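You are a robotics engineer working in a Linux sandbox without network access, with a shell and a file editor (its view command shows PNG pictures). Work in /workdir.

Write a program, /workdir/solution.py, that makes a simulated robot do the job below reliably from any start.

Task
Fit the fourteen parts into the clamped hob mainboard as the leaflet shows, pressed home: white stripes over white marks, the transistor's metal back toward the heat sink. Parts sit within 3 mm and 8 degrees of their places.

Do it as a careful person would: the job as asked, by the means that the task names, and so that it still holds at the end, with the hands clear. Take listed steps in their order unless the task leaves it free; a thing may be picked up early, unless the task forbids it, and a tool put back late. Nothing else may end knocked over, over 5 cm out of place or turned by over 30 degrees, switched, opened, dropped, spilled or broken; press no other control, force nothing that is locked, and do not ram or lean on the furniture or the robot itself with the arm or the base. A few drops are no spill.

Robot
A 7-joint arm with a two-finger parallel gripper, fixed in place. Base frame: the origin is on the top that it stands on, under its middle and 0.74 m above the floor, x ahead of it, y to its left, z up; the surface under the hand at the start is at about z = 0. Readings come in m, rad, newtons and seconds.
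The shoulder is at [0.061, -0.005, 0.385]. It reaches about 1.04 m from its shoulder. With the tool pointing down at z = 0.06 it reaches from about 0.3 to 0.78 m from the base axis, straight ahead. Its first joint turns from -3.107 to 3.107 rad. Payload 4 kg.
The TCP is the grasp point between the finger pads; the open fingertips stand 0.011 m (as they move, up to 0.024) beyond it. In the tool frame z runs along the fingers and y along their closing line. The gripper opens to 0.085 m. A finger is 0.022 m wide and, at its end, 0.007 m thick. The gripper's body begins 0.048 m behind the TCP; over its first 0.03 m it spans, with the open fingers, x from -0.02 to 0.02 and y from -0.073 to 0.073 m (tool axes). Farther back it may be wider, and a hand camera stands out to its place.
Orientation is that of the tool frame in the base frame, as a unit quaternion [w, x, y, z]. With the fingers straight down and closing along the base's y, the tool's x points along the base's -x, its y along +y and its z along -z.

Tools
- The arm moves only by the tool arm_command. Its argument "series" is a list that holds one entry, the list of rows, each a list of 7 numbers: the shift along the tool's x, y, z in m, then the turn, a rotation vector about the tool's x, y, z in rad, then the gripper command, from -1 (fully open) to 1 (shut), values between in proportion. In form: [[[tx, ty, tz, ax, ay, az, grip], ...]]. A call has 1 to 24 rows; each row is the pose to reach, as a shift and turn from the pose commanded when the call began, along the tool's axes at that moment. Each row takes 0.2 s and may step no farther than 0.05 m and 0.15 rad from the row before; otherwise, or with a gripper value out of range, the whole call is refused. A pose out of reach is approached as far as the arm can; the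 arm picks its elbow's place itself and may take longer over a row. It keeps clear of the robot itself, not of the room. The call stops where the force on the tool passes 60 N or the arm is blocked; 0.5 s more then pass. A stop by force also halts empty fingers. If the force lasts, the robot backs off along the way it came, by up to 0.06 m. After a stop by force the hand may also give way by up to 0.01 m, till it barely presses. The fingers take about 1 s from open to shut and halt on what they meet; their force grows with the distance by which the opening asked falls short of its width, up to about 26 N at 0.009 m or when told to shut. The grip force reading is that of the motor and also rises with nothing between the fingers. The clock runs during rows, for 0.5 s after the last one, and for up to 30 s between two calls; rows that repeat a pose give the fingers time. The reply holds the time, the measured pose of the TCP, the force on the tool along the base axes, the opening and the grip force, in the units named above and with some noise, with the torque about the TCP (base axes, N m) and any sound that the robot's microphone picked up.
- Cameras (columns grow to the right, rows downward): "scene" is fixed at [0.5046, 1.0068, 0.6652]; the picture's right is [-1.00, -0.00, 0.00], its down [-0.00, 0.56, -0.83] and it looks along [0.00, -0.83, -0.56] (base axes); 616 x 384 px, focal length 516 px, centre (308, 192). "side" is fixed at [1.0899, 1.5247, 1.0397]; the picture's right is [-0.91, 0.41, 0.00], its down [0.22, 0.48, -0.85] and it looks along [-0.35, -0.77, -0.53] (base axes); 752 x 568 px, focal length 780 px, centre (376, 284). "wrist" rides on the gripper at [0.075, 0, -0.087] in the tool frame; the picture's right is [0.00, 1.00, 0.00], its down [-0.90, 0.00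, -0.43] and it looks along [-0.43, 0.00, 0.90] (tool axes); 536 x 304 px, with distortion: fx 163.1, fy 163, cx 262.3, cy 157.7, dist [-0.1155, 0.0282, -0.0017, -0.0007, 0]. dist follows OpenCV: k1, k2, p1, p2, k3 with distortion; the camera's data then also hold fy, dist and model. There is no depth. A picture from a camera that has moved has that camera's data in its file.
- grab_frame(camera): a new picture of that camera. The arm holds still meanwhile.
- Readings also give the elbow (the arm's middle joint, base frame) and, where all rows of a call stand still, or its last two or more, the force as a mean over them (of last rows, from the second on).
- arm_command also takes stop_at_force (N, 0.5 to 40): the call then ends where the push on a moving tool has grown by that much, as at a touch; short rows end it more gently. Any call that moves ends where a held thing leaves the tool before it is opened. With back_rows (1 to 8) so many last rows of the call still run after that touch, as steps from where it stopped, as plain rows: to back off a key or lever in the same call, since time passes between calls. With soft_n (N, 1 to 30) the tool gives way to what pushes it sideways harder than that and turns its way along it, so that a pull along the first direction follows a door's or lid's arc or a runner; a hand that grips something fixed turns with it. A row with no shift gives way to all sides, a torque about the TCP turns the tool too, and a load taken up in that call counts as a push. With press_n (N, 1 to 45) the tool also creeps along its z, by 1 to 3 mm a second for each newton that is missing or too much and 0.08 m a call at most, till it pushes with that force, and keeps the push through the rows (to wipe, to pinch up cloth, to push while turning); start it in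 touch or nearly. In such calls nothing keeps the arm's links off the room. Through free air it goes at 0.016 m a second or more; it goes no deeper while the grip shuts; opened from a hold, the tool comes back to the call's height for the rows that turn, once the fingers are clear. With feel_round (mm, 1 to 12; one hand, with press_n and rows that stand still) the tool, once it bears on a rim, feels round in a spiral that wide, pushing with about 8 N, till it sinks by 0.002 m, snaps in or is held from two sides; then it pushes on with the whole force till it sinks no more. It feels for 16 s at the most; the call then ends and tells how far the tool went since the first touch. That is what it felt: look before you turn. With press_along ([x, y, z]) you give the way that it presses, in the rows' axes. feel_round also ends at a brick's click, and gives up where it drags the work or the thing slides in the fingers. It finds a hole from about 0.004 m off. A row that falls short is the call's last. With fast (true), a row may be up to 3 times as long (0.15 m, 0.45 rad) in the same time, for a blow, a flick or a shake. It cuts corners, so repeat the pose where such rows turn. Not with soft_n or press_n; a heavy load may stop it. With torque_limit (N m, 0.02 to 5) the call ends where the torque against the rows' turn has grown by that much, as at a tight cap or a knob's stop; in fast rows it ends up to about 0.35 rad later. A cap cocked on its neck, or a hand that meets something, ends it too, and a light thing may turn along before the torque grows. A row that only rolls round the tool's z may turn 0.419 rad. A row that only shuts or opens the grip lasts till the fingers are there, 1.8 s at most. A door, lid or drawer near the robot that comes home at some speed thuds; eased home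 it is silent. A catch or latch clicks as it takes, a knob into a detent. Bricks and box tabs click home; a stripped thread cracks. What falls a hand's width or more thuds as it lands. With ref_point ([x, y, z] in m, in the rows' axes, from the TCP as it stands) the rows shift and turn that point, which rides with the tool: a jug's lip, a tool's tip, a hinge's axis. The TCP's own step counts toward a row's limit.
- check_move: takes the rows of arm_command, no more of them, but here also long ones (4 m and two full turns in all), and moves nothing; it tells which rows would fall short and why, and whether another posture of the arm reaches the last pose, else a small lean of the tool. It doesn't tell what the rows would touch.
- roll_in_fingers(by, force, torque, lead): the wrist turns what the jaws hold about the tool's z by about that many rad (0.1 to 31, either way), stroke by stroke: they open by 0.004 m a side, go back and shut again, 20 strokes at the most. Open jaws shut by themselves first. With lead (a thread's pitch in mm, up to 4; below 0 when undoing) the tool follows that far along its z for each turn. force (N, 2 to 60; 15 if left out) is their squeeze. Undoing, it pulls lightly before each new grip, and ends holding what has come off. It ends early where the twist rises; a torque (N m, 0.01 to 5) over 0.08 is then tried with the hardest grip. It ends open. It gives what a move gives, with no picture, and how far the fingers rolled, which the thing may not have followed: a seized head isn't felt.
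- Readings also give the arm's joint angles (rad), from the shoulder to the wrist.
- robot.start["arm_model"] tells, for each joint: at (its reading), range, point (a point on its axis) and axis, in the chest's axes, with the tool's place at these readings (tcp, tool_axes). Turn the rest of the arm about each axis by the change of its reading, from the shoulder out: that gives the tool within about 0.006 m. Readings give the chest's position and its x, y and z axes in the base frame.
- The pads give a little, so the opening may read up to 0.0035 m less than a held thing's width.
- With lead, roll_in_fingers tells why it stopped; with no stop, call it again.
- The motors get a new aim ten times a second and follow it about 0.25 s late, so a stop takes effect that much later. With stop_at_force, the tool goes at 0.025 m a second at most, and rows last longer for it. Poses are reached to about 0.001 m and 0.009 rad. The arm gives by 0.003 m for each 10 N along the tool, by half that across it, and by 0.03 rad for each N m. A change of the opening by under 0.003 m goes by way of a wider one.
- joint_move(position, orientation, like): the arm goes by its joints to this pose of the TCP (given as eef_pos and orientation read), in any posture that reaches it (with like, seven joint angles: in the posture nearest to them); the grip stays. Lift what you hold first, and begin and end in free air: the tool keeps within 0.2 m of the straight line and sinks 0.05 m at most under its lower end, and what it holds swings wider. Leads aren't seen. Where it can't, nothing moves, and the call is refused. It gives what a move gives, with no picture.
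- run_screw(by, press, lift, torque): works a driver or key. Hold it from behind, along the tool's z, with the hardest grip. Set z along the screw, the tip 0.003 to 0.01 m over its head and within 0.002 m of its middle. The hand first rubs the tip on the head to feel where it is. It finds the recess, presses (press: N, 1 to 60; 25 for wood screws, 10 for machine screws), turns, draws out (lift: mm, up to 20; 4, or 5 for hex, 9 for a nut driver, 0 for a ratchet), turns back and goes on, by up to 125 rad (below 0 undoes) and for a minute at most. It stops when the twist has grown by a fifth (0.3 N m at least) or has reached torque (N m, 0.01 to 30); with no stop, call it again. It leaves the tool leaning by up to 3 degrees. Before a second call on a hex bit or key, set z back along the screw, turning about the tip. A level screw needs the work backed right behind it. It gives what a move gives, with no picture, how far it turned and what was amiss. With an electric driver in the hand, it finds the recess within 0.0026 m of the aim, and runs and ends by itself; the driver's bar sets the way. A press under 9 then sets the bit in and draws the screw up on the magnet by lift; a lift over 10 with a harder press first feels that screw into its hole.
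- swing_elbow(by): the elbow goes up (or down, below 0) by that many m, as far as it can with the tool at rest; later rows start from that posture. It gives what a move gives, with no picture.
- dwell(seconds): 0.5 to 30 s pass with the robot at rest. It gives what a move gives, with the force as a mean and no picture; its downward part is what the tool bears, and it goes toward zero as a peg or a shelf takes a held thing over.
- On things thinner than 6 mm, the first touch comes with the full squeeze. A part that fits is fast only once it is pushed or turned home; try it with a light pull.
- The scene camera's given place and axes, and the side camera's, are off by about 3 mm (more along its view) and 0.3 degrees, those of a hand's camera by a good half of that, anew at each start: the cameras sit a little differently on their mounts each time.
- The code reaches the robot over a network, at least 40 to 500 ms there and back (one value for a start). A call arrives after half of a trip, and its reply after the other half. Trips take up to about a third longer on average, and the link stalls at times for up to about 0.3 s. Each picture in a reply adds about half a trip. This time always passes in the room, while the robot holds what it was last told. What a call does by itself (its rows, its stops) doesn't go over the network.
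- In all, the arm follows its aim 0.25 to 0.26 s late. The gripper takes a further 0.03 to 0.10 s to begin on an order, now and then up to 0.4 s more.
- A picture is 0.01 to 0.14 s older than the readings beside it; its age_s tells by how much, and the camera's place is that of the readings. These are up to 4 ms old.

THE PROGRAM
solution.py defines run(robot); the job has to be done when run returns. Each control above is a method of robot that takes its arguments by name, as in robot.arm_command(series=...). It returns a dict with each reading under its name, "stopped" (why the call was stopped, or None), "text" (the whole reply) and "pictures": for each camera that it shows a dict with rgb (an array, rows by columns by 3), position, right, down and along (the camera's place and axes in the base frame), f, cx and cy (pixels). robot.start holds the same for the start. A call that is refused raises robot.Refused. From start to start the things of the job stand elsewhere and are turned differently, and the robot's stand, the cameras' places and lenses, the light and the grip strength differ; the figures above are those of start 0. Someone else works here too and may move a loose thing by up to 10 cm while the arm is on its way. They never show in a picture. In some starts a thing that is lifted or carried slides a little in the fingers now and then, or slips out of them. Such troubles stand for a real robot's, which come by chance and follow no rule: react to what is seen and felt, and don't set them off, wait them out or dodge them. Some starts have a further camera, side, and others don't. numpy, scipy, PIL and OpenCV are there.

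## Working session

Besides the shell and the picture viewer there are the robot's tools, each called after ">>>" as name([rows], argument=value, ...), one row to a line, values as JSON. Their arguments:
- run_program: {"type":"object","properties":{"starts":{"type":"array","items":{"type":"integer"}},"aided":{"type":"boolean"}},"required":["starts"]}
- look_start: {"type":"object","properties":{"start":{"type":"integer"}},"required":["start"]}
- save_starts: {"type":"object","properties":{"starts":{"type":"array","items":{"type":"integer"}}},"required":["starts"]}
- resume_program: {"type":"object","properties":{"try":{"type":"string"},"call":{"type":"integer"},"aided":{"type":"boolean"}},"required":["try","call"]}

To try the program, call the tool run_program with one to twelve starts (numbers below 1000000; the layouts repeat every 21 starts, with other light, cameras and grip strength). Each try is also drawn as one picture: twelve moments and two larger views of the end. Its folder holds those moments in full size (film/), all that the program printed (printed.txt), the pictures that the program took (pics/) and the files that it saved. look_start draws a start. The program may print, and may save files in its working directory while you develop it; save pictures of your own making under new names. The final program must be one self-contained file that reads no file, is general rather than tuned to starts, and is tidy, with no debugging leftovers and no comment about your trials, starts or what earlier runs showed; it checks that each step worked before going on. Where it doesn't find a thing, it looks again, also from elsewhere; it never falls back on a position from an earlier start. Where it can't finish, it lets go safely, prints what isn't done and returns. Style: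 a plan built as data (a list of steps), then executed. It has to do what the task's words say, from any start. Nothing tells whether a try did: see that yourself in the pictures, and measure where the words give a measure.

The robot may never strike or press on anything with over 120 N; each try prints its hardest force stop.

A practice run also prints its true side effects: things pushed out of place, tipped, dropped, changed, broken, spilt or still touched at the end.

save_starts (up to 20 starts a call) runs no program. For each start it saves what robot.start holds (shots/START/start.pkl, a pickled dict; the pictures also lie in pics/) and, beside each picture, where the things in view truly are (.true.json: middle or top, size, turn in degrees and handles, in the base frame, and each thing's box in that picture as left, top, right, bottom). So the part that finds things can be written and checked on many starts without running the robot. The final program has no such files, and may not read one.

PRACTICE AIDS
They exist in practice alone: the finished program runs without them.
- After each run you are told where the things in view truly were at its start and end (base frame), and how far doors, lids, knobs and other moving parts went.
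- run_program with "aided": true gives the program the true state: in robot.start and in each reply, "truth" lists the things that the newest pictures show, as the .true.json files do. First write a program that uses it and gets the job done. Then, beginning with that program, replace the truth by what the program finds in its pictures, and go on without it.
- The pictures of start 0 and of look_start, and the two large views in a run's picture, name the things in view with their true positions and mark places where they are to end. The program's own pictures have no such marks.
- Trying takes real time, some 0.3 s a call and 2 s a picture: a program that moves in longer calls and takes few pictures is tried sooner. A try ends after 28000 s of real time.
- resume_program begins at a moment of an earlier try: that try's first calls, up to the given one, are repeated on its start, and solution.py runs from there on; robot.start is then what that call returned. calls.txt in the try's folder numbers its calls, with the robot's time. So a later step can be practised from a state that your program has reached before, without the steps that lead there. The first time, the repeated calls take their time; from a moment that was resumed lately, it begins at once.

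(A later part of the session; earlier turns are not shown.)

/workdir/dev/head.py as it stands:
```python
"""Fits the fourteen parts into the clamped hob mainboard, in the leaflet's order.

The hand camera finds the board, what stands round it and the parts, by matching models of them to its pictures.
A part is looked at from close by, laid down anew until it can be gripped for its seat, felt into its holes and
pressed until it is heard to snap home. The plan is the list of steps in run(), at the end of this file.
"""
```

```bash
cd /workdir && ls && wc -l src/*.py && cat dev/w.sh && cat final.sh && ls runs 2>/dev/null | tail -5
```

```text
__pycache__
build.sh
debug.txt
dev
final.sh
old
pics
runs
shots
solution.py
src
start0
tab.py
up.py
v
    97 src/a_geom.py
   214 src/b_parts.py
   198 src/c_arm.py
   137 src/d_world.py
   217 src/e_board.py
   238 src/f_sight.py
   221 src/g_scene.py
   145 src/g_travel.py
   246 src/h_plan.py
   552 src/i_job.py
  2265 total
#!/bin/bash
# w.sh RUN PART : the log lines of a part's attempts
awk -v p="$2" '/=====/{on=index($0,"===== "p)>0} on{print}' /workdir/runs/$1/debug.txt | grep -v "travel\|=====\| map \| spot \|descend\|slide\|it sank\|NOWAY\|DETOUR\|${3:-zzzz}" | sed -E "s/stopped in row [0-9]+: the force on the tool changed.*/touch/; s/; the commanded pose is now the measured one//; s/([0-9]\.[0-9]{3})[0-9]+/\1/g; s/ None$//; s/, /,/g; s/  +/ /g; s/-?0\.0([],])/0\1/g; s/\.0([],])/\1/g; s/\{'name.*'centre': //; s/'size.*'yaw'/yaw/; s/'//g; s/ $2//; s/TROUBLE/!!/" | cut -c1-190
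#!/bin/bash
# builds the tidy program from src/ into $1 (default solution.py)
cd /workdir; python3 - "${1:-solution.py}" <<'P'
import glob,re,sys
s=''.join(open(f).read() for f in ['dev/head.py']+sorted(glob.glob('src/[a-z]_*.py')))
out=[]
for l in s.split('\n'):
    if re.match(r"\s*(\[?debug\(|note\(|inhand\(|self\.dbg =|before = \[other)",l): continue
    l=re.sub(r'return tag\((.*), self\)$',r'return \1',l)
    out.append(l)
s='\n'.join(out)
s=re.sub(r'\n+(# -{20,})',r'\n\n\n\1',s).rstrip()+'\n'
open(sys.argv[1],'w').write(s); compile(s,'f','exec')
assert not re.search(r'debug|dbg|truth|TRUTH|traceback|pickle|open\(',s)
print(len(s.split('\n')),'lines; longest',max(map(len,s.split('\n'))),'; over 140:',sum(len(l)>140 for l in s.split('\n')))
P
025_start116
025_start120
025_start122
025_start85
025_start86
```

```bash
cd /workdir && cat src/i_job.py | sed -n 1,420p
```

```text
# ---------------------------------------------------------------- the job

CLOSE = (0.065, 0.08, 0.1, 0.125, 0.16, 0.2, 0.26)
CALIBRATION_VIEWS = (  # the hand's quarter turns, the place along the board, the sideways slant and the distance
    (0, 0.04, 0.0, 0.095), (1, -0.04, 0.4, 0.15), (1, -0.04, 0.0, 0.1), (2, 0.04, 0.0, 0.095), (2, 0.0, 0.4, 0.16),
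    (3, -0.04, 0.0, 0.1), (3, 0.04, 0.4, 0.15))
ATTEMPTS = 20
SURVEYS = 10
LIGHT_PUSH = 2.5
SLIDE = 18 * MM  # a held part may have slid this far down in the fingers
STRETCH = 0.0017  # by this share the arm's reach grows when it pushes down
LOW_PART = 8 * MM  # beside a lower part the fingertips go right down to what it lies on


class Trouble(Exception):
    pass


class Job:
    def __init__(self, robot):
        self.robot, self.arm, self.scene = robot, Arm(robot), Scene()
        self.gains, self.mount, self.surveys, self.searches = np.ones(3), np.zeros(6), 0, 0
        self.overview, self.close_ups, self.hover = [], [], 0.0
        self.camera = inverse(self.arm.pose) @ Picture(robot.start['pictures']['wrist'], self.gains).pose

    # ---- getting about

    def bumped(self):
        """Tells whether the hand has met something unknown; it then backs off, and keeps clear of that place."""
        arm, force = self.arm, np.array(self.arm.reply['force'])
        if np.linalg.norm(force) < 8:
            return False
        x, y, z = arm.pose[:3, 3] + np.cross(force, arm.reply['wrist_torque']) / (force @ force)
        debug('BUMPED', force, x, y, z)
        if not self.holding():
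            self.scene.clutter.append((frame(at=(x, y, 0)), np.array([0.015, 0.015, min(z + 0.03, 0.1)])))
        arm.ease_off()
        arm.rise(0.05)
        return True

    def go(self, goal, obstacles, opening=None, load=(), onward=()):
        """Take the tool to the goal, if need be by way of an easy pose high up; tells whether it is there."""
        arm = self.arm
        there = travel(arm, goal, obstacles, opening, load, onward)
        if not there and not arm.stopped and arm.kinematics.postures(goal):
            azimuth, *_, roll = arm.kinematics.bearing(arm.aim)
            easy = max((arm.kinematics.pose([np.clip(azimuth, -2.6, 2.6), 0.42, 0.34, 0, 0, roll + by]) for by in (0, 0.7, -0.7)),
                       key=arm.kinematics.ease)
            debug('REGROUP')
            if not travel(arm, easy, obstacles, None, load) and not arm.stopped:
                debug('STUCK')
                arm.rise(easy[2, 3] - arm.aim[2, 3])
                arm.jump(easy, arm.kinematics.postures(easy)[0][1])
            there = not arm.stopped and travel(arm, goal, obstacles, opening, load, onward)
        return not self.bumped() and there

    def approach(self, goal, obstacles, opening=None, load=()):
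        """Bring the tool to rest straight above the goal, clear of everything; gives its height over the goal in mm."""
        arm = self.arm
        points = np.vstack([HAND, finger_points(arm.width if opening is None else opening), np.reshape(load, (-1, 3))])
        hover = obstacles.above(goal, points, 10 * MM)
        self.hover = hover[2, 3]
        if self.hover > 0.4 or not self.go(hover, obstacles, opening, load, [goal]):
            raise Trouble(arm.stopped or 'the arm finds no way there')
        return (self.hover - goal[2, 3]) / MM

    def descend(self, goal, point, heights, force=3):
        """Bring this point of the tool down to these heights over its goal in turn; tells whether nothing was met."""
        for height in heights:
            if not self.arm.steer(shifted(goal, Z * height * MM), point, step=4 * MM, stop_at_force=force):
                return False
        return True

    def ascend(self, beyond=0.0):
        """Go back up to the height of the last approach."""
        self.arm.rise(self.hover + beyond - self.arm.aim[2, 3])

    # ---- looking

    def picture(self, balance=False):
        data = self.robot.grab_frame(camera='wrist')['pictures']['wrist']
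        self.gains = white_balance(data['rgb']) if balance else self.gains
        return tag(Picture(data, self.gains, Thing(hand_solids(self.arm.width), self.arm.pose)).mounted(self.mount), self)

    def look(self, target, direction, radius, distances, cover=0.0, balance=False, heading=0 * X):
        """A picture of this place in a list, or none; all that is lower than the cover counts as in the way."""
        obstacles = self.scene.obstacles()
        obstacles.table += cover
        goal = viewpoint(self.arm, self.camera, target, unit(direction), radius, distances, obstacles, heading)
        if goal is not None and self.go(goal, obstacles, LOOK_OPENING):
            return [self.picture(balance)]
        debug('NO VIEW' if goal is None else 'NO TRAVEL', target, direction, self.arm.stopped)
        if self.arm.stopped:
            self.arm.rise(0.03)
        return []

    def find_board(self):
        scene, arm = self.scene, self.arm
        data = self.robot.start['pictures']['scene']
        guesses = [pose[:3, 3] for vote, pose in boards_in(Picture(data, white_balance(data['rgb'])), (0.1, 0), 1.6) if vote > 0.55]
        guesses += [arm.kinematics.pose([azimuth, 0.38, 0, 0, 0, 0])[:3, 3] for azimuth in (0, -0.8, -1.6, 0.8, 1.6)]
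        arm.rise(0.34 - arm.aim[2, 3])
        for place in guesses:
            for picture in self.look(place, Z, 0.13, (0.45,), 0.28, balance=True):
                vote, pose = boards_in(picture, place, 0.8)[0]
                debug('board', round(vote, 2), pose[:3, 3])
                if vote > 0.6:
                    scene.board.pose = pose
                    scene.tall.append(Thing([block('any', 3000, 100, 0, 900, y=300)], scene.floor()))
                    return
        raise Trouble('the board is not to be seen')

    def map_table(self):
        """From high up, find the leaflet, the wall and the foam blocks, and look along the table beyond them."""
        scene, self.overview = self.scene, []

        def look_over(places):
            for place in places:
                self.overview += self.look(place, Z, 0.13, (0.42, 0.48), 0.05 if self.surveys else 0.28)

        for places in (((-0.42, 0.05), (0, 0), (0.42, 0.05)), ((0.38, 0.25), (0.3, -0.15), (-0.3, -0.15), (-0.38, 0.25))):
            look_over(apply(scene.floor(), (u, v, 0)) for u, v in places)
            if scene.map_out(self.overview):
                break
        if len(scene.tall) < 3:
            raise Trouble('the table is not to be seen')
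        look_over(filter(scene.on_table, apply(scene.floor(), [0.58 * X, -0.58 * X])))

    def measure_board(self):
        """Find the board's exact place and the camera's mounting error from the holes."""
        scene, holes = self.scene, np.vstack([part.pins + part.seat for part in self.scene.parts])
        for swerve in (0, 1.0, 2.0):
            pictures = self.look(scene.board.pose[:3, 3], Z, 0.09, (0.22, 0.26, 0.3), 0.05)
            for vote, pose in boards_in(pictures[0], scene.board.pose[:3, 3], 0.4)[:1] if pictures else ():
                scene.board.pose = pose if vote > 0.6 else scene.board.pose
            first = unit(self.arm.pose[:3, 0] * (1, 1, 0))
            for quarter, u, slant, distance in CALIBRATION_VIEWS:
                heading = turn((swerve + quarter * 90 * DEG) * Z) @ first
                pictures += self.look(apply(scene.board.pose, (u, 0, 0)), Z + slant * np.cross(Z, heading), 0.3 * distance,
                                      distance * np.array([1, 1.2, 1.5]), 0.05, heading=heading)
            if len(pictures) > 2:
                board, mount, share = calibrate(pictures, scene.board.pose, holes)
                debug('CAL', board[:3, 3], mount * 1000, share)
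                if share > 0.45:
                    scene.board.pose, self.mount, self.close_ups = board, mount, [picture.mounted(mount) for picture in pictures]
                    return
        raise Trouble("the board's holes are not to be seen")

    def survey(self):
        """Look the table over and find all loose parts anew."""
        scene, pictures = self.scene, list(self.close_ups)
        if self.surveys == SURVEYS:
            return
        if self.surveys:
            self.map_table()
            pictures = [picture for side in (1, -1) for picture in
                        self.look(scene.board.pose[:3, 3], Z + 0.4 * side * turn(self.surveys * Z) @ X, 0.09, (0.18, 0.22, 0.27), 0.05)]
        du, dv, lower = ((0, 0, 0), (0.05, 0.04, 0.04), (-0.05, -0.04, 0.04))[self.surveys % 3]
        self.surveys += 1
        for u, v in ((-0.14, -0.16), (-0.4, -0.16), (-0.4, 0.16), (-0.14, 0.08), (0.14, 0.08), (0.4, 0.16), (0.42, -0.08), (0.14, -0.12)):
            place = apply(scene.floor(), (u + du, v + dv, 0.01))
            pictures += self.look(place, Z, 0.07, np.array([0.21, 0.26, 0.33]) - lower, UNSEEN_HEIGHT * (self.surveys == 1))
        for foam in scene.foams:
            front = turn(0.5 * np.sign(du) * Z) @ -scene.board.pose[:3, 1]
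            pictures += self.look(foam.pose[:3, 3], Z + 0.9 * front, 0.07, (0.16, 0.2, 0.25), 0.05)
        everything = [picture.mounted(self.mount) for picture in self.overview] + pictures
        scene.map_out(everything)
        for part in scene.loose():
            part.lose()
        scene.spot(pictures, scene.loose())
        scene.find_clutter(everything)
        if self.surveys == 1:
            scene.foreign = list(scene.clutter)
        note('survey', self, None, self.overview + pictures)
        debug('   errors', [(part.name, truth_text(scene, part, part.pose)[:28]) for part in scene.parts if part.pose is not None and truth_off(scene, part) > 0.008])
        debug('SURVEY', self.arm.reply['time'], len(pictures), [part.name for part in scene.parts if part.pose is None], len(scene.clutter))

    def search(self, part):
        """Look for a lost part round where it was last, each time from other sides, or else all over the table."""
        if part.lost_at is None:
            self.survey()
        else:
            place, pictures = np.r_[part.lost_at[:2], BOARD_TOP], []
            self.searches += 1
            for lean in (Z, *tube_skin(0.5, [1], 3) @ turn(self.searches * Z)):
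                pictures += self.look(place, lean, 0.09, (0.18, 0.22, 0.27), 0.05)
            self.scene.spot(pictures, [part], 0.22, place, (0.4, 0.4), (5, 14, 23, 32) if part.handled else (5,))
            note('search', self, part, pictures)
        if part.pose is None:
            raise Trouble('it is not to be seen')

    def inspect(self, part):
        """Find the part's exact pose from close by, and correct those of its neighbours."""
        scene, pictures, guess = self.scene, [], None
        if part.pose is None:
            self.search(part)
        side = unit(part.pose[:3, 1 if part.shape != 'rod' and abs(part.pose[2, 2]) > 0.7 else 2] * (1, 1, 0))
        side = np.cross(Z, part.pose[:3, 0]) if part.shape == 'rod' else side
        for directions in ((Z, side, -side), (np.cross(Z, side), np.cross(side, Z))):
            for direction in directions:
                pictures += self.look(apply(part.pose, part.middle), direction + 0.8 * Z, part.radius, CLOSE)
            for _ in range(2):
                place = apply(part.pose, part.middle)
                guess = scene.judge(part, place, pictures, 5)
                if guess is None or guess.fit < 0.12:
                    break
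                part.pose = guess.pose
                if np.linalg.norm(apply(part.pose, part.middle) - place) < 8 * MM:
                    break
            debug('inspect', part.name, len(pictures), guess and (round(guess.fit, 2), round(guess.match, 2), round(guess.lead, 3), guess.leaning, pose_text(scene, part, guess.pose), truth_text(scene, part, guess.pose)))
            note('inspect', self, part, pictures)
            if guess is None or guess.fit < 0.12 or guess.match > 0.4 and guess.lead > part.lead and len(pictures) > 2:
                break
        place = apply(part.pose, part.middle)
        tracked = part.handled and part.lost_at is None
        if guess is None or min(guess.fit, guess.match) < 0.21 * part.plainness \
                or guess.match < 0.45 and not tracked and scene.mistaken(part, guess, pictures):
            part.lose(place if part.lost_at is None else None)
            part.missed.append(place)
            raise Trouble('it is not where it seemed to be')
        scene.confirm(part)
        doubtful = [other for other in scene.loose() if other is not part and (other.pose is None or gap(other.pose, part.pose)[0] < 0.13)]
        for other in scene.loose_near(part.pose, part, 0.06):
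            better = scene.judge(other, apply(other.pose, other.middle), pictures, 3)
            if better and better.fit > 0.3:
                other.pose, doubtful = better.pose, [rest for rest in doubtful if rest is not other]
        before = [other.pose for other in doubtful]
        scene.spot(pictures, doubtful, 0.33, place, (0.14, 0.14))
        [debug('RELOCATED', other.name, pose_text(scene, other, other.pose), truth_text(scene, other, other.pose)) for other, pose in zip(doubtful, before) if other.pose is not pose]
        return guess

    # ---- handling

    def pick(self, part, move):
        """Take the part up; gives its pose in the tool's frame."""
        arm, grip, goal = self.arm, move.grip, move.source @ move.grip.hand
        opening, tips = min(grip.width + 2 * move.play, STROKE), Z * fingertip(grip.width)
        heights, closing = apply(move.source, part.hull)[:, 2], part.pose[:3, :3] @ grip.hand[:3, 1]
        depth = heights.max() - apply(goal, tips)[2]
        entry = shifted(goal, -depth * closing[2] * closing * (1, 1, 0))  # the fingers go in along a tilted part's faces
        height = self.approach(entry, self.scene.obstacles(), opening)
        match = self.scene.match(part, part.pose, [self.picture()])
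        debug('hover', match, arm.width, opening)
        part.doubted = match is not None and match < 0.05 and not part.doubted
        if part.doubted:
            raise Trouble('it has been moved')
        part.fumbles += 1
        slanting = gap(entry, goal)[0] > 2 * MM
        if self.descend(entry, tips, [min(height - 5, depth / MM) if slanting else height - 5]):
            self.descend(goal, tips, (3, 0))
        if arm.pose[2, 3] > goal[2, 3] + 3 * MM:
            debug('early', (arm.pose[:3, 3] - goal[:3, 3]) * 1000, arm.force)
            self.ascend()
            raise Trouble('the fingers met something')
        if not arm.stopped and np.linalg.norm(arm.miss(goal, tips)) > 0.6 * MM:
            self.descend(goal, tips, [0])
        if np.ptp(heights) < LOW_PART:
            if not arm.stopped:
                arm.move(shifted(arm.aim, -3.5 * MM * Z), step=0.5 * MM, stop_at_force=2)
            arm.ease_off()
        arm.open_to(0, wait=1)
        arm.snapped, part.handled = False, True
        off = inverse(goal) @ arm.pose
        debug('shut', arm.width, grip.width, off[:3, 3] * 1000, arm.force)
        if not -3.5 * MM - PIN * abs(grip.hand[2, 1]) < arm.width - grip.width < 3 * MM:
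            arm.open_to(max(opening, arm.width + 4 * MM))
            self.ascend()
            raise Trouble('the fingers did not shut on it as they should')
        self.ascend()
        part.fumbles *= arm.width < 1.5 * MM
        return inverse(grip.hand @ frame(turn(turn_vector(off[:3, :3]) * Y), off[:3, 3] * (1, 0, 1)))

    def carry(self, part, held, pose):
        """Bring the held part to rest above this pose; gives the tool's pose for it."""
        self.check_hold(part)
        goal, skin = pose @ inverse(held), apply(held, part.skin)
        try:
            self.approach(goal, self.scene.obstacles([part]), load=np.vstack([skin, skin - SLIDE * goal[2, :3]]))
        finally:
            self.check_hold(part)
        return goal

    def holding(self):
        return self.arm.grip == 1 and self.arm.width > 1.5 * MM and 'left the tool' not in str(self.arm.stopped)

    def check_hold(self, part):
        if not self.holding():
            part.lose(self.arm.pose[:3, 3])
            self.arm.open_to(LOOK_OPENING)
            self.arm.rise(0.02)
            raise Trouble('it slipped out of the fingers')

    def let_go(self, play):
        arm = self.arm
        arm.ease_off(LIGHT_PUSH if arm.snapped else 0.5)
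        arm.open_to(min(arm.width + 2 * play + MM, STROKE))
        self.ascend(3 * MM)

    def set_down(self, part, held, move):
        goal = self.carry(part, held, move.goal)
        if self.descend(goal, apply(held, part.middle), [2], 2):
            self.arm.move(shifted(self.arm.aim, -12 * MM * Z), step=MM, rest=0, stop_at_force=2)
        debug('down', (self.arm.pose[:3, 3] - goal[:3, 3]) * 1000, self.arm.force, self.arm.stopped)
        part.pose = self.arm.pose @ held
        self.let_go(PLAY)

    def lay_down(self, part):
        """Lower the held part onto whatever is under it."""
        arm = self.arm
        self.hover = arm.aim[2, 3]
        arm.move(shifted(arm.aim, -self.hover * Z), step=4 * MM, rest=0, stop_at_force=2)
        part.lose(arm.pose[:3, 3])
        self.let_go(PLAY)

    def slide(self, way, reach):
        """Slide the pins lightly over the board for this far; tells 'sank' or 'held' if that befalls them first."""
        arm = self.arm
        start, level = arm.pose[:3, 3] @ way, arm.pose[2, 3]
        for _ in range(4 + int(reach / MM)):
            arm.press(LIGHT_PUSH, 4, 1.1 * MM * way)
            level = max(level, arm.pose[2, 3])
            debug('  slide', (-arm.miss(*self.dbg[:2]) * 1000 @ self.dbg[2]).round(1), (arm.force @ self.dbg[2]).round(1), arm.reply['wrist_torque'][2])
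            if arm.snapped or level - arm.pose[2, 3] > 0.9 * MM:
                return 'sank'
            if arm.pose[:3, 3] @ way - start > reach:
                break
            if -arm.force @ way > 1.6 + 0.45 * arm.force[2]:
                return 'held'
        return None

    def caught(self, across, rim):
        """Press on the pins; tells whether they snap home, or stand under this height and are held from both sides."""
        arm = self.arm
        for _ in range(3):
            arm.ease_off(LIGHT_PUSH)
            if arm.snapped or arm.press(9):
                return True
            debug('pressed', (-arm.miss(*self.dbg[:2]) * 1000 @ self.dbg[2]).round(1), (arm.force @ self.dbg[2]).round(1), arm.reply['wrist_torque'][2], arm.snapped)
            low = arm.pose[2, 3] < rim
            arm.ease_off(LIGHT_PUSH)
            felt = self.slide(across, 1.8 * MM)
            if felt == 'held':
                felt = self.slide(-across, 1.9 * MM)
            if felt != 'sank':
                return felt == 'held' and low
        return False

    def feel_holes(self, home, pins, firm):
        """Set the pins down where their holes should be, and feel round for them; tells whether they are in."""
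        arm, across = self.arm, unit(home[:3, 1] * (1, 1, 0))
        ahead = np.cross(Z, across)
        self.dbg = home, pins, np.c_[across, ahead, Z]
        if self.descend(home, pins, (max(-arm.miss(home, pins)[2] / MM, 13), 9)):
            arm.move(shifted(arm.aim, -10 * MM * Z), step=0.7 * MM, rest=0, stop_at_force=2.5)
        debug('touch', (-arm.miss(*self.dbg[:2]) * 1000 @ self.dbg[2]).round(1), bool(arm.stopped))
        rim = arm.pose[2, 3] + max(arm.miss(home, pins)[2] + 7.3 * MM, -MM)
        if firm and (arm.press(9) or arm.press(12, 3, feel_round=4)):
            debug('firm', (-arm.miss(*self.dbg[:2]) * 1000 @ self.dbg[2]).round(1), arm.reply['text'].split('time:')[0][:150])
            return True
        if self.caught(across, rim):
            return True
        for place in (0 * ahead, 4 * MM * ahead, -4 * MM * ahead):
            way = (arm.miss(home, pins) + place) * (1, 1, 0)
            if self.slide(unit(way), np.linalg.norm(way) - 0.5 * MM) and self.caught(across, rim):
                return True
        return False

    def push_home(self, part, seat):
        """Press the part that stands in its holes or on its clips home with the shut fingertips."""
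        arm = self.arm
        home, tip = Planner(self.scene, arm.kinematics, part).pressing(seat, arm.aim)
        height = self.approach(home, self.scene.obstacles(), 0)
        if self.descend(home, tip, (height, -arm.miss(home, tip)[2] / MM - 6)):
            arm.move(shifted(arm.aim, Z * arm.miss(home, tip)[2]), step=MM, rest=0, stop_at_force=2.5)
        debug('top touch', (-arm.miss(home, tip) * 1000).round(1), bool(arm.stopped), round(np.arccos(-home[2, 2]) / DEG))
        centring = seat[:3, 0] * (seat[:3, 0] @ ((seat - part.pose)[:3, 3] - STRETCH * home[:3, 3]))
        for force, options in ((10, {'shift': centring}), (14, {'feel_round': 1.5}), (22, {}), (30, {})) if arm.stopped else ():
            if not arm.snapped and arm.miss(home, tip)[2] < MM:
                arm.press(force, **options)
                debug('top press', force, (-arm.miss(home, tip) * 1000).round(1), arm.force, arm.snapped)
        self.ascend()

    def finish(self, part, seat):
        """Press the released part home unless it has snapped in already."""
        if not self.arm.snapped:
            self.push_home(part, seat)
        if not self.arm.snapped:
            raise Trouble('it did not snap home')
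        part.pose, part.fitted = seat, True

    def plug_in(self, part, held, move):
        """Feel the pins into their holes and press the part home."""
        arm, seat, pins = self.arm, move.goal, apply(held, -PIN * Z)
        home = self.carry(part, held, seat)
        inhand(self, part, held)
        if not self.feel_holes(home, pins, move.grip.hold > 2.2):
            arm.ease_off()
            self.ascend(3 * MM)
            inhand(self, part, held)
            raise Trouble('the pins do not find their holes')
        part.pose = shifted(seat, Z * PIN * (not arm.snapped))
        self.let_go(TIGHT_PLAY)
        self.finish(part, seat)

    def clip_in(self, part, held, move):
        """Lay the fuse on its clips and press it in."""
        arm, over = self.arm, move.goal
        goal = self.carry(part, held, over)
        if self.descend(goal, apply(held, part.middle), (7, 4, 3)):
            arm.move(shifted(arm.aim, -8 * MM * Z), step=MM, rest=0, stop_at_force=2)
        debug('on clips', (arm.pose[:3, 3] - goal[:3, 3]) * 1000, arm.force)
        part.pose = shifted(over, (arm.pose - goal)[:3, 3] * (1, 1, 0) - 2 * MM * Z)
        self.let_go(TIGHT_PLAY)
        self.finish(part, shifted(self.scene.seats(part)[0], 2 * MM * Z))

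    def transfer(self, part, move, finish):
        """Pick the part up and finish with it; if that fails, it goes back to where it was."""
        origin = part.pose
```

```bash
cd /workdir && cat src/i_job.py | sed -n 420,560p; cat src/c_arm.py
```

```text
        origin = part.pose
        debug('move', part.name, finish.__name__, round(move.score, 1), round(move.grip.hold, 1), move.grip.width, move.play, (move.grip.hand[:3, :3]).round(1)[:, 1:].T.tolist(), pose_text(self.scene, part, move.goal))
        part.failed.append(move.grip.hand[:3, :3])
        held = self.pick(part, move)
        try:
            finish(part, held, move)
        except Trouble:
            if self.holding():
                self.set_down(part, held, replace(move, goal=origin))
            raise
        finally:
            if self.holding():
                self.lay_down(part)
        part.failed.pop()

    def work_loose(self, part, inward):
        """A part that sticks in a foam block's edge would lift the block; tip it slowly over onto the block instead."""
        arm = self.arm
        side = max((X, -X, Y, -Y), key=lambda side: part.pose[:3, :3] @ side @ inward)
        inward, width = unit(part.pose[:3, :3] @ side * (1, 1, 0)), abs(np.cross(Z, side) @ part.size)
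        pivot = np.r_[apply(part.pose, part.middle)[:2], FOAM_TOP + MM] + inward * abs(side @ part.size) / 2
        axis, corner = np.cross(Z, inward), np.array([-PAD / 2, 0, fingertip(width)])
        R = turn(13 * DEG * axis) @ np.stack([-inward, axis, -Z], 1)
        for deeper in (1, 4, 8, 10):
            goal = frame(R, pivot + 3 * MM * Z + deeper * MM * inward - R @ corner)
            height = self.approach(goal, self.scene.obstacles(), width + 2 * PLAY + MM)
            if self.descend(goal, corner, (height, 4, 0)):
                arm.open_to(0, wait=1)
                for _ in range(4 * (abs(arm.width - width) < 3 * MM)):
                    poses = [turned(arm.aim, angle * DEG * axis, pivot) for angle in np.linspace(0, 8, 22)]
                    arm.follow(poses, press_n=5, press_along=(-arm.aim[2, :3]).tolist())
                    debug('tipping', TRUTH.get(TN[part.name]), arm.reply['wrist_torque'])
            self.let_go(PLAY)
        part.pose = turned(part.pose, 90 * DEG * axis, pivot)

    def nudge(self, part):
        """Push a part that is hemmed in gently toward more room."""
        arm, part.fumbles = self.arm, 0
        push = Planner(self.scene, arm.kinematics, part).pushing()
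        if push is None:
            raise Trouble('the fingers find no hold on it')
        start, shift = push
        debug('nudge', part.name, pose_text(self.scene, part, part.pose), shift @ self.scene.board.pose[:3, :3] * 1000, start[2, 3] - fingertip(0))
        part.failed.append(part.pose[:3, :3].T @ start[:3, :3])
        height = self.approach(start, self.scene.obstacles(), 0)
        self.descend(start, Z * fingertip(0), (height, 3, 0))
        origin = arm.pose[:3, 3]
        arm.move(shifted(arm.aim, shift), step=4 * MM, stop_at_force=6)
        part.pose = shifted(part.pose, 0.85 * (arm.pose[:3, 3] - origin) * (1, 1, 0))
        debug('nudged', (arm.pose[:3, 3] - origin) * 1000, arm.force)
        arm.move(shifted(arm.aim, -3 * MM * unit(shift)), rest=0)
        self.ascend(0.01)

    def set_aside(self, part, on_side=False):
        move = Planner(self.scene, self.arm.kinematics, part).staging(on_side)
        if move:
            self.transfer(part, move, self.set_down)
            part.failed = []
            part.rested.append(move.goal[2, :3])
        return move is not None

    def in_the_way(self, part):
        """The loose parts near this one's seat, and those on the board that would be hemmed in later."""
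        scene = self.scene
        strays = [other for other in scene.loose() if other is not part and scene.on_board(other) and len(other.failed) < 2]
        return scene.loose_near(scene.seats(part)[0], part, 14 * MM) + strays

    def advance(self, part):
        """Bring the part one move nearer to being fitted."""
        scene, seat = self.scene, self.scene.seats(part)[0]
        for other in self.in_the_way(part)[:1]:
            self.inspect(other)
            if other in self.in_the_way(part) and self.set_aside(other):
                return
        guess = self.inspect(part)
        if (inward := scene.edge_holding(part)) is not None:
            return self.work_loose(part, inward)
        if part.fumbles > 1 and not scene.in_foam(part):
            return self.nudge(part)
        blind = part.shape == 'can' and part.pose[2, 2] > 0.9 and guess.lead < 0.02
        askew = guess.leaning and (abs(part.pose[2, 0]) > 0.1 or part.shape == 'can')
        planner = Planner(scene, self.arm.kinematics, part)
        moves = [] if askew or blind else planner.fittings(part.pose, planner.obstacles)
        unsure = scene.on_board(part) and guess.lead < 2 * part.lead or len(part.failed) % 3 == 2 and not scene.in_foam(part)
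        if (unsure or not moves or moves[0].score < 6) and self.set_aside(part, blind):
            return
        if moves:
            return self.transfer(part, moves[0], self.clip_in if part.shape == 'rod' else self.plug_in)
        for other in scene.loose_near(part.pose, part, 0.05) + scene.loose_near(seat, part, 0.05):
            self.inspect(other)
            if self.set_aside(other):
                return
        self.nudge(part)

    def fit(self, part):
        troubles = 0
        for _ in range(ATTEMPTS):
            if part.fitted:
                return
            debug('=====', part.name, self.arm.reply['time'])
            try:
                self.advance(part)
            except Exception as trouble:
                print(f'{part.name}: {trouble}; trying again')
                debug('TROUBLE', trouble, '' if isinstance(trouble, Trouble) else traceback.format_exc())
                troubles += 1
                if troubles % 4 == 0:
                    self.survey()
        if not part.fitted:
            raise Trouble(f'the {part.name} is not fitted')

    def withdraw(self):
        self.arm.rise(0.16 - self.arm.aim[2, 3])


def run(robot):
    job = Job(robot)
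    parts = job.scene.parts
    plan = [  # each step with what it acts on; a part that resists gets a second turn at the end
        (job.find_board,), (job.map_table,), (job.measure_board,), (job.survey,),
        *[(job.fit, part) for part in parts + parts],
    ]
    for action, *arguments in plan:
        try:
            action(*arguments)
        except Exception as trouble:
            print(f'Not done: {trouble}')
            debug('NOT DONE', trouble, '' if isinstance(trouble, Trouble) else traceback.format_exc())
            if action != job.fit:
                break
    job.withdraw()
    missing = [part.name for part in parts if not part.fitted]
    print('Not fitted: ' + ', '.join(missing) if missing else 'All fourteen parts are fitted.')

# ---------------------------------------------------------------- the arm

STROKE = 0.085
LOOK_OPENING = 0.02
STIFFNESS = 2300
DOWNWARD = np.diag([1.0, -1.0, -1.0])


def fingertip(width):
    """How far the fingertips stand beyond the TCP at this opening."""
    link = 0.05715
    return 0.011 + link * (np.sqrt(1 - (width / 2 / link - 0.1045) ** 2) - 0.769)


def grip_for(opening):
    return float(np.clip(1 - 2 * opening / STROKE, -1, 1))


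class Kinematics:
    def __init__(self, start):
        model, chest = start['arm_model'], np.array(start['chest position'])
        self.zero, self.limits = np.array(model['at']), np.array(model['range'])
        self.points = np.array(model['point']) + chest
        self.axes = np.array([unit(axis) for axis in model['axis']])
        self.tool = frame(Rotation.from_matrix(np.array(model['tool_axes']).T).as_matrix(), model['tcp'] + chest)
        self.skew = np.array([np.cross(np.eye(3), axis) for axis in self.axes])
        tool, points, _ = self.forward(np.zeros(7))
        self.shoulder = np.array([*points[0, :2], points[1, 2]])
        self.upper, self.lower, self.hand = np.diff([*points[[1, 3, 5], 2], tool[2, 3]])

    def forward(self, joints):
        delta = (np.asarray(joints) - self.zero)[:, None, None]
        turns = np.eye(3) + np.sin(delta) * self.skew + (1 - np.cos(delta)) * self.skew @ self.skew
        R, t, points, axes = np.eye(3), np.zeros(3), np.empty((7, 3)), np.empty((7, 3))
        for i in range(7):
            points[i], axes[i] = R @ self.points[i] + t, R @ self.axes[i]
            R = R @ turns[i]
            t = points[i] - R @ self.points[i]
        return frame(R, t) @ self.tool, points, axes

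    def margins(self, joints):
        return np.minimum(joints - self.limits[:, 0], self.limits[:, 1] - joints)

    def postures(self, T):
        """Postures with the elbow up that put the tool at T, as (ease, joints), the easiest first."""
        reach = T[:3, 3] - self.hand * T[:3, 2] - self.shoulder
        length = np.linalg.norm(reach)
        if not 0.262 < length < self.upper + self.lower - 0.012 or np.hypot(*reach[:2]) < 0.15:
            return []
        ahead = reach / length
        up = unit(Z - ahead * ahead[2])
        cosine = (self.upper ** 2 + length ** 2 - self.lower ** 2) / (2 * self.upper * length)
        found = []
        for swivel in (0, 0.35, -0.35, 0.7, -0.7):
            arm = cosine * ahead + np.sqrt(1 - cosine ** 2) * turn(swivel * ahead) @ up
            forearm = (reach - self.upper * arm) / self.lower
            j1, j2 = np.arctan2(arm[1], arm[0]), np.arccos(arm[2])
            R = turn(j1 * Z) @ turn(j2 * Y)
            x, y, z = R.T @ forearm
            j3, j4 = -np.arctan2(y, x), np.arccos(np.clip(z, -1, 1))
            W = (R @ turn(-j3 * Z) @ turn(j4 * Y)).T @ T[:3, :3] @ np.diag([-1, -1, 1])
            for side in (1, -1):
                j5, j6 = -np.arctan2(side * W[1, 2], side * W[0, 2]), side * np.arccos(np.clip(W[2, 2], -1, 1))
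                j7 = -np.arctan2(side * W[2, 1], -side * W[2, 0])
                joints = np.array([j1, j2, j3, j4, j5, j6, j7])
                room = self.margins(joints).min()
                if room > 0.08 and abs(j5) < 2.1:
                    found.append((min(room, 0.5) - 0.3 * abs(swivel) - 0.03 * abs(j5), joints))
        return sorted(found, key=lambda item: -item[0])

    def track(self, joints, poses):
        """The posture in which the least joint motion through these poses ends, or None if it meets a new limit."""
        free = self.margins(joints) > 0.07
        for T in poses:
            for _ in range(6):
                tool, points, axes = self.forward(joints)
                miss = np.r_[T[:3, 3] - tool[:3, 3], 0.3 * cv2.Rodrigues(T[:3, :3] @ tool[:3, :3].T)[0].ravel()]
                if np.linalg.norm(miss) < 2 * MM:
                    break
                jacobian = np.vstack([np.cross(axes, tool[:3, 3] - points).T, 0.3 * axes.T])
                step = jacobian.T @ np.linalg.solve(jacobian @ jacobian.T + 1e-4 * np.eye(6), miss)
                joints = joints + step * min(1, 0.25 / np.abs(step).max())
            if self.margins(joints)[free].min() < 0.04 or np.linalg.norm(miss) > 5 * MM or points[3, 2] < 0.36:
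                return None
        return joints

    def ease(self, T):
        found = self.postures(T)
        return found[0][0] if found else -np.inf

    def bearing(self, T):
        """A pose as azimuth, radius, height, lean and roll about the arm's column."""
        x, y = T[:2, 3] - self.shoulder[:2]
        azimuth = np.arctan2(y, x)
        R = turn(-azimuth * Z) @ T[:3, :3]
        lean = swing(-Z, R[:, 2])
        level = lean.T @ R
        return np.array([azimuth, np.hypot(x, y), T[2, 3], *turn_vector(lean)[:2], np.arctan2(level[1, 0], level[0, 0])])

    def pose(self, bearing):
        azimuth, radius, height, lean_x, lean_y, roll = bearing
        R = turn(azimuth * Z) @ turn([lean_x, lean_y, 0]) @ turn(roll * Z) @ DOWNWARD
        return frame(R, [*(self.shoulder[:2] + radius * np.array([np.cos(azimuth), np.sin(azimuth)])), height])


class Arm:
    def __init__(self, robot):
        self.robot, self.kinematics, self.grip, self.snapped = robot, Kinematics(robot.start), -1.0, False
        self.read(robot.start)
        self.aim = self.pose

    def read(self, reply):
        w, x, y, z = reply['orientation']
        self.pose = frame(Rotation.from_quat([x, y, z, w]).as_matrix(), reply['eef_pos'])
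        self.joints, self.force = np.array(reply['joint angles']), np.array(reply.get('mean force', reply['force']))
        self.width, self.stopped, self.reply = reply['width'], reply['stopped'], reply
        heard = str(reply.get('heard'))
        self.snapped = (self.snapped or 'snap' in heard) and heard.rfind('pop') <= heard.rfind('snap')

    def rows(self, poses, grips):
        steps = [inverse(self.aim) @ T for T in poses]
        return [[*map(float, S[:3, 3]), *map(float, turn_vector(S[:3, :3])), float(g)] for S, g in zip(steps, grips)]

    def follow(self, poses, grips=None, **options):
        """Run the tool through these poses; tells whether it got to the last one."""
        grips = [self.grip] * len(poses) if grips is None else grips
        for i in range(0, len(poses), 22):
            batch, width = poses[i:i + 22], self.width
            self.read(self.robot.arm_command(series=[self.rows(batch, grips[i:i + 22])], **options))
            self.aim, self.grip = batch[-1], grips[i + len(batch) - 1]
            short = 'out of reach' in self.reply['text']
            if self.stopped or short or 'press_n' in options:
                self.aim = self.pose
            if 'left the tool' in str(self.stopped) and (self.grip < 1 or abs(self.width - width) < 2 * MM):
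                k = i + int(np.argmin([np.dot(gap(T, self.pose), (1, 0.2)) for T in batch]))
                onto = line(self.aim, poses[k])
                return self.follow(onto + poses[k + 1:], [grips[k]] * len(onto) + grips[k + 1:], **options)
            if self.stopped or short:
                return False
        return True

    def move(self, T, step=0.045, rest=1, **options):
        return self.follow(line(self.aim, T, step) + [T] * rest, **options)

    def open_to(self, width, wait=0):
        self.follow([self.aim] * (1 + wait), [grip_for(width)] * (1 + wait))

    def rest(self):
        """Wait until the tool has caught up with its aim; tells whether it is about there."""
        for _ in range(3):
            before = self.pose
            if gap(before, self.aim)[0] > 1.8 * MM:
                self.follow([self.aim])
            if gap(before, self.pose)[0] < 0.5 * MM:
                break
        away = gap(self.pose, self.aim)[0]
        self.aim = self.pose if away > 2.5 * MM else self.aim
        return away < 0.015

    def rise(self, height):
        """Go straight up, also past a stop."""
        goal = shifted(self.aim, Z * height)
        if height > 0 and not self.move(goal, step=0.008 if height < 0.07 else 0.03, rest=0):
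            self.move(shifted(self.aim, Z * max(goal[2, 3] - self.aim[2, 3], 0)), step=0.008, rest=0)

    def ease_off(self, push=0.0):
        """Give way to the forces on the tool, but for this push downward."""
        force = np.array(self.reply['force'])
        for _ in range(3):
            excess = force - push * Z
            if np.abs(excess).max() < 1.2:
                break
            self.move(shifted(self.aim, 0.85 * excess * (np.abs(excess) > 0.8) / STIFFNESS), rest=2)
            force = self.force

    def press(self, force, rows=7, shift=0 * Z, **options):
        """Push straight down, moving sideways by this shift; tells whether something has snapped home."""
        self.follow([shifted(self.aim, shift)] * rows, press_n=force, press_along=(-self.aim[2, :3]).tolist(), **options)
        return self.snapped

    def miss(self, T, point):
        return apply(T, point) - apply(self.pose, point)

    def steer(self, T, point, **options):
        """Move so that this point of the tool comes to where it is at T; a slight turn is left as it is."""
        twist = turn_vector(T[:3, :3] @ self.pose[:3, :3].T)
        aim = turned(self.aim, twist * (np.linalg.norm(twist) > 0.016), apply(self.aim, point))
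        return self.move(shifted(aim, self.miss(T, point)), **options)

    def jump(self, T, joints):
        x, y, z, w = map(float, Rotation.from_matrix(T[:3, :3]).as_quat())
        try:
            self.read(self.robot.joint_move(position=T[:3, 3].tolist(), orientation=[w, x, y, z], like=joints.tolist()))
        except self.robot.Refused:
            return False
        self.aim = self.pose
        return not self.stopped
```

```bash
cd /workdir && dev/w.sh 025_start109 "purple can"; echo ------; dev/w.sh 025_start122 "blue can"; echo -----; dev/w.sh 024_start90 "blue can"; echo ----; dev/w.sh 024_start103 "transformer"; cat /tmp/en.py
```

```text
#717 inspect 3 (0.66,0.81,0.13,False,at [-369.5,90.4,6] up [-0.02,1,0] yaw -37,ERR [0.2,-0.4,0] dyaw 0 tilt 89/90)
#717 move plug_in 7.2 1.2 0.012 0.004 [[1,0,0],[0,-0.7,-0.7]] at [64,-42,30.5] up [0,0,1] yaw 0
#722 hover 0.620 0.019 0.020
#727 shut 0.012 0.012 [-1.213 1.184 0.070] [-0.16 0.16 0.12]
#731 inhand [-0.7 -0.2 0.7] dyaw 1 tilt 1 toolz [-0. -0.7 -0.7] match -0.184
#734 touch [1.2 0.4 5.4] True
------
#655 inspect 3 (0.65,0.8,0.124,False,at [299.6,122.9,7.5] up [0.05,-1,0] yaw -136,ERR [0.2,0.6,0.5] dyaw 0 tilt 89/90)
#655 move set_down 3.5 2.7 0.031 0.004 [[0,0,-1],[-0.5,0.8,0]] at [315,165,7.6] up [1,0,0] yaw 30
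#657 hover 0.734 0.039 0.039
#661 shut 0.025 0.031 [-0.974 -0.006 -1.115] [0.33 0.32 1.75]
#666 down [ 0.152 -0.658 1.646] [ 0.8 -0.4 0.4] touch
#677 inspect 3 (0.54,0.61,0.049,False,at [317.4,166.4,7.7] up [1,-0.09,0] yaw 123,ERR [-0.2,0.6,0.6] dyaw 89 tilt 89/90)
#677 move plug_in 8.6 2.5 0.015 0.004 [[0.1,1,0],[-0.6,0.1,-0.8]] at [36,-42,32.6] up [0,0,1] yaw 0
#681 hover 0.380 0.023 0.023
#686 shut 0.014 0.015 [-0.347 0.414 0.283] [-0.22 -0.22 0.08]
#691 inhand [-0.4 0.4 0.2] dyaw -5 tilt 0 toolz [-0. 0.6 -0.8] match 0.346
#694 touch [ 0.1 -0.5 7.6] True
#696 firm [0.8 1.5 0.4] 
-----
#580 inspect 3 (0.66,0.84,0.119,False,at [451.7,-16.8,7.5] up [-0.01,-1,0] yaw -29,ERR [-0.7,-0.6,0.5] dyaw 0 tilt 89/90)
#580 move set_down 4.6 3.3 0.031 0.004 [[0,0,1],[0.5,0.9,0]] at [255,105,7.5] up [-0.71,-0.71,0] yaw -75
#584 hover 0.656 0.038 0.039
#589 shut 0.031 0.031 [-0.377 0.472 -0.425] [-0.1 -0.06 0.2 ]
#594 down [0.095 1.325 0.309] [0.8 1.1 0.7] touch
#603 inspect 3 (0.64,0.84,0.286,False,at [255.2,103.9,7.5] up [-0.71,-0.7,0] yaw -74,ERR [-0.6,0,0.5] dyaw 0 tilt 89/90)
#603 move plug_in 7.4 1.5 0.015 0.004 [[0.7,-0.7,0],[0.5,0.5,-0.8]] at [36,-42,32.5] up [0,0,1] yaw 0
#606 hover 0.409 0.023 0.023
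#611 shut 0.014 0.015 [-0.093 -0.324 -0.099] [0.1 0.04 0.02]
#615 inhand [ 0.5 0.3 -0.8] dyaw 1 tilt 1 toolz [-0. 0.6 -0.8] match 0.131
#618 touch [ 1.1 -0.1 6.3] True
#620 pressed [ 1. -0.2 5.9] [-0.4 -0.9 8.1] -0.05 False
#636 pressed [-0.8 4.5 2.5] [ 0.6 -1.1 6.6] 0.01 False
#652 top touch [ 1. -0.2 3. ] True 0
#653 top press 10 [2. 0.2 0.4] [2.33 0.99 9.09] True
----
#280 inspect 3 (0.37,0.44,0.194,False,at [-118.6,92.4,10.5] up [-1,0,0] yaw 19,ERR [-0.1,0.7,-0.5] dyaw 92 tilt 89/90)
#280 move plug_in 6.5 0.2 0.019 0.004 [[0,1,0],[0.7,0,-0.7]] at [78,0,30.5] up [0,0,1] yaw 0
#284 hover 0.528 0.026 0.027
#289 shut 0.019 0.019 [0.882 0.313 0.206] [-0.23 -0.01 0.21]
#294 inhand [-1. -0.2 0.1] dyaw 0 tilt 3 toolz [-0. -0.7 -0.7] match 0.141
#297 touch [0.3 0.2 5.8] True
#298 pressed [0.3 0.3 5.5] [-0.7 -0.3 7.8] 0.01 False
#306 pressed [ 1.3 -0.3 0.4] [-1.2 -0.6 5.6] 0.03 False
import sys
__name__='x'
exec(open('/tmp/fu.py').read())
for run in sorted(glob.glob('/workdir/runs/%s*'%sys.argv[1])):
    L,N=pickle.load(open(run+'/log.pkl','rb')); end={t['name']:t for n,k,r in L for t in r.get('truth',[])}
    B,res=boardfit({k:t for k,t in end.items() if t['tilt']<8 and t['centre'][2]>0.0235}); out=[]
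    for p in PARTS:
        t=end[TN[p.name]]; e=(apply(inverse(B),t['centre'])-p.seat-p.centre-(0.004*Z if p.name=='fuse' else 0))*1000
        dy=(t['yaw']-np.arctan2(B[1,0],B[0,0])/DEG+90)%(360 if p.turns==(0,) else 180)-90
        if np.linalg.norm(e)>1.4 or abs(dy)>2 or (t['tilt']>1 and p.name!='fuse') or p.name=='fuse': out.append((p.name,e.round(1).tolist(),round(dy),t['tilt']))
    print(run[-12:],out[:3])
```

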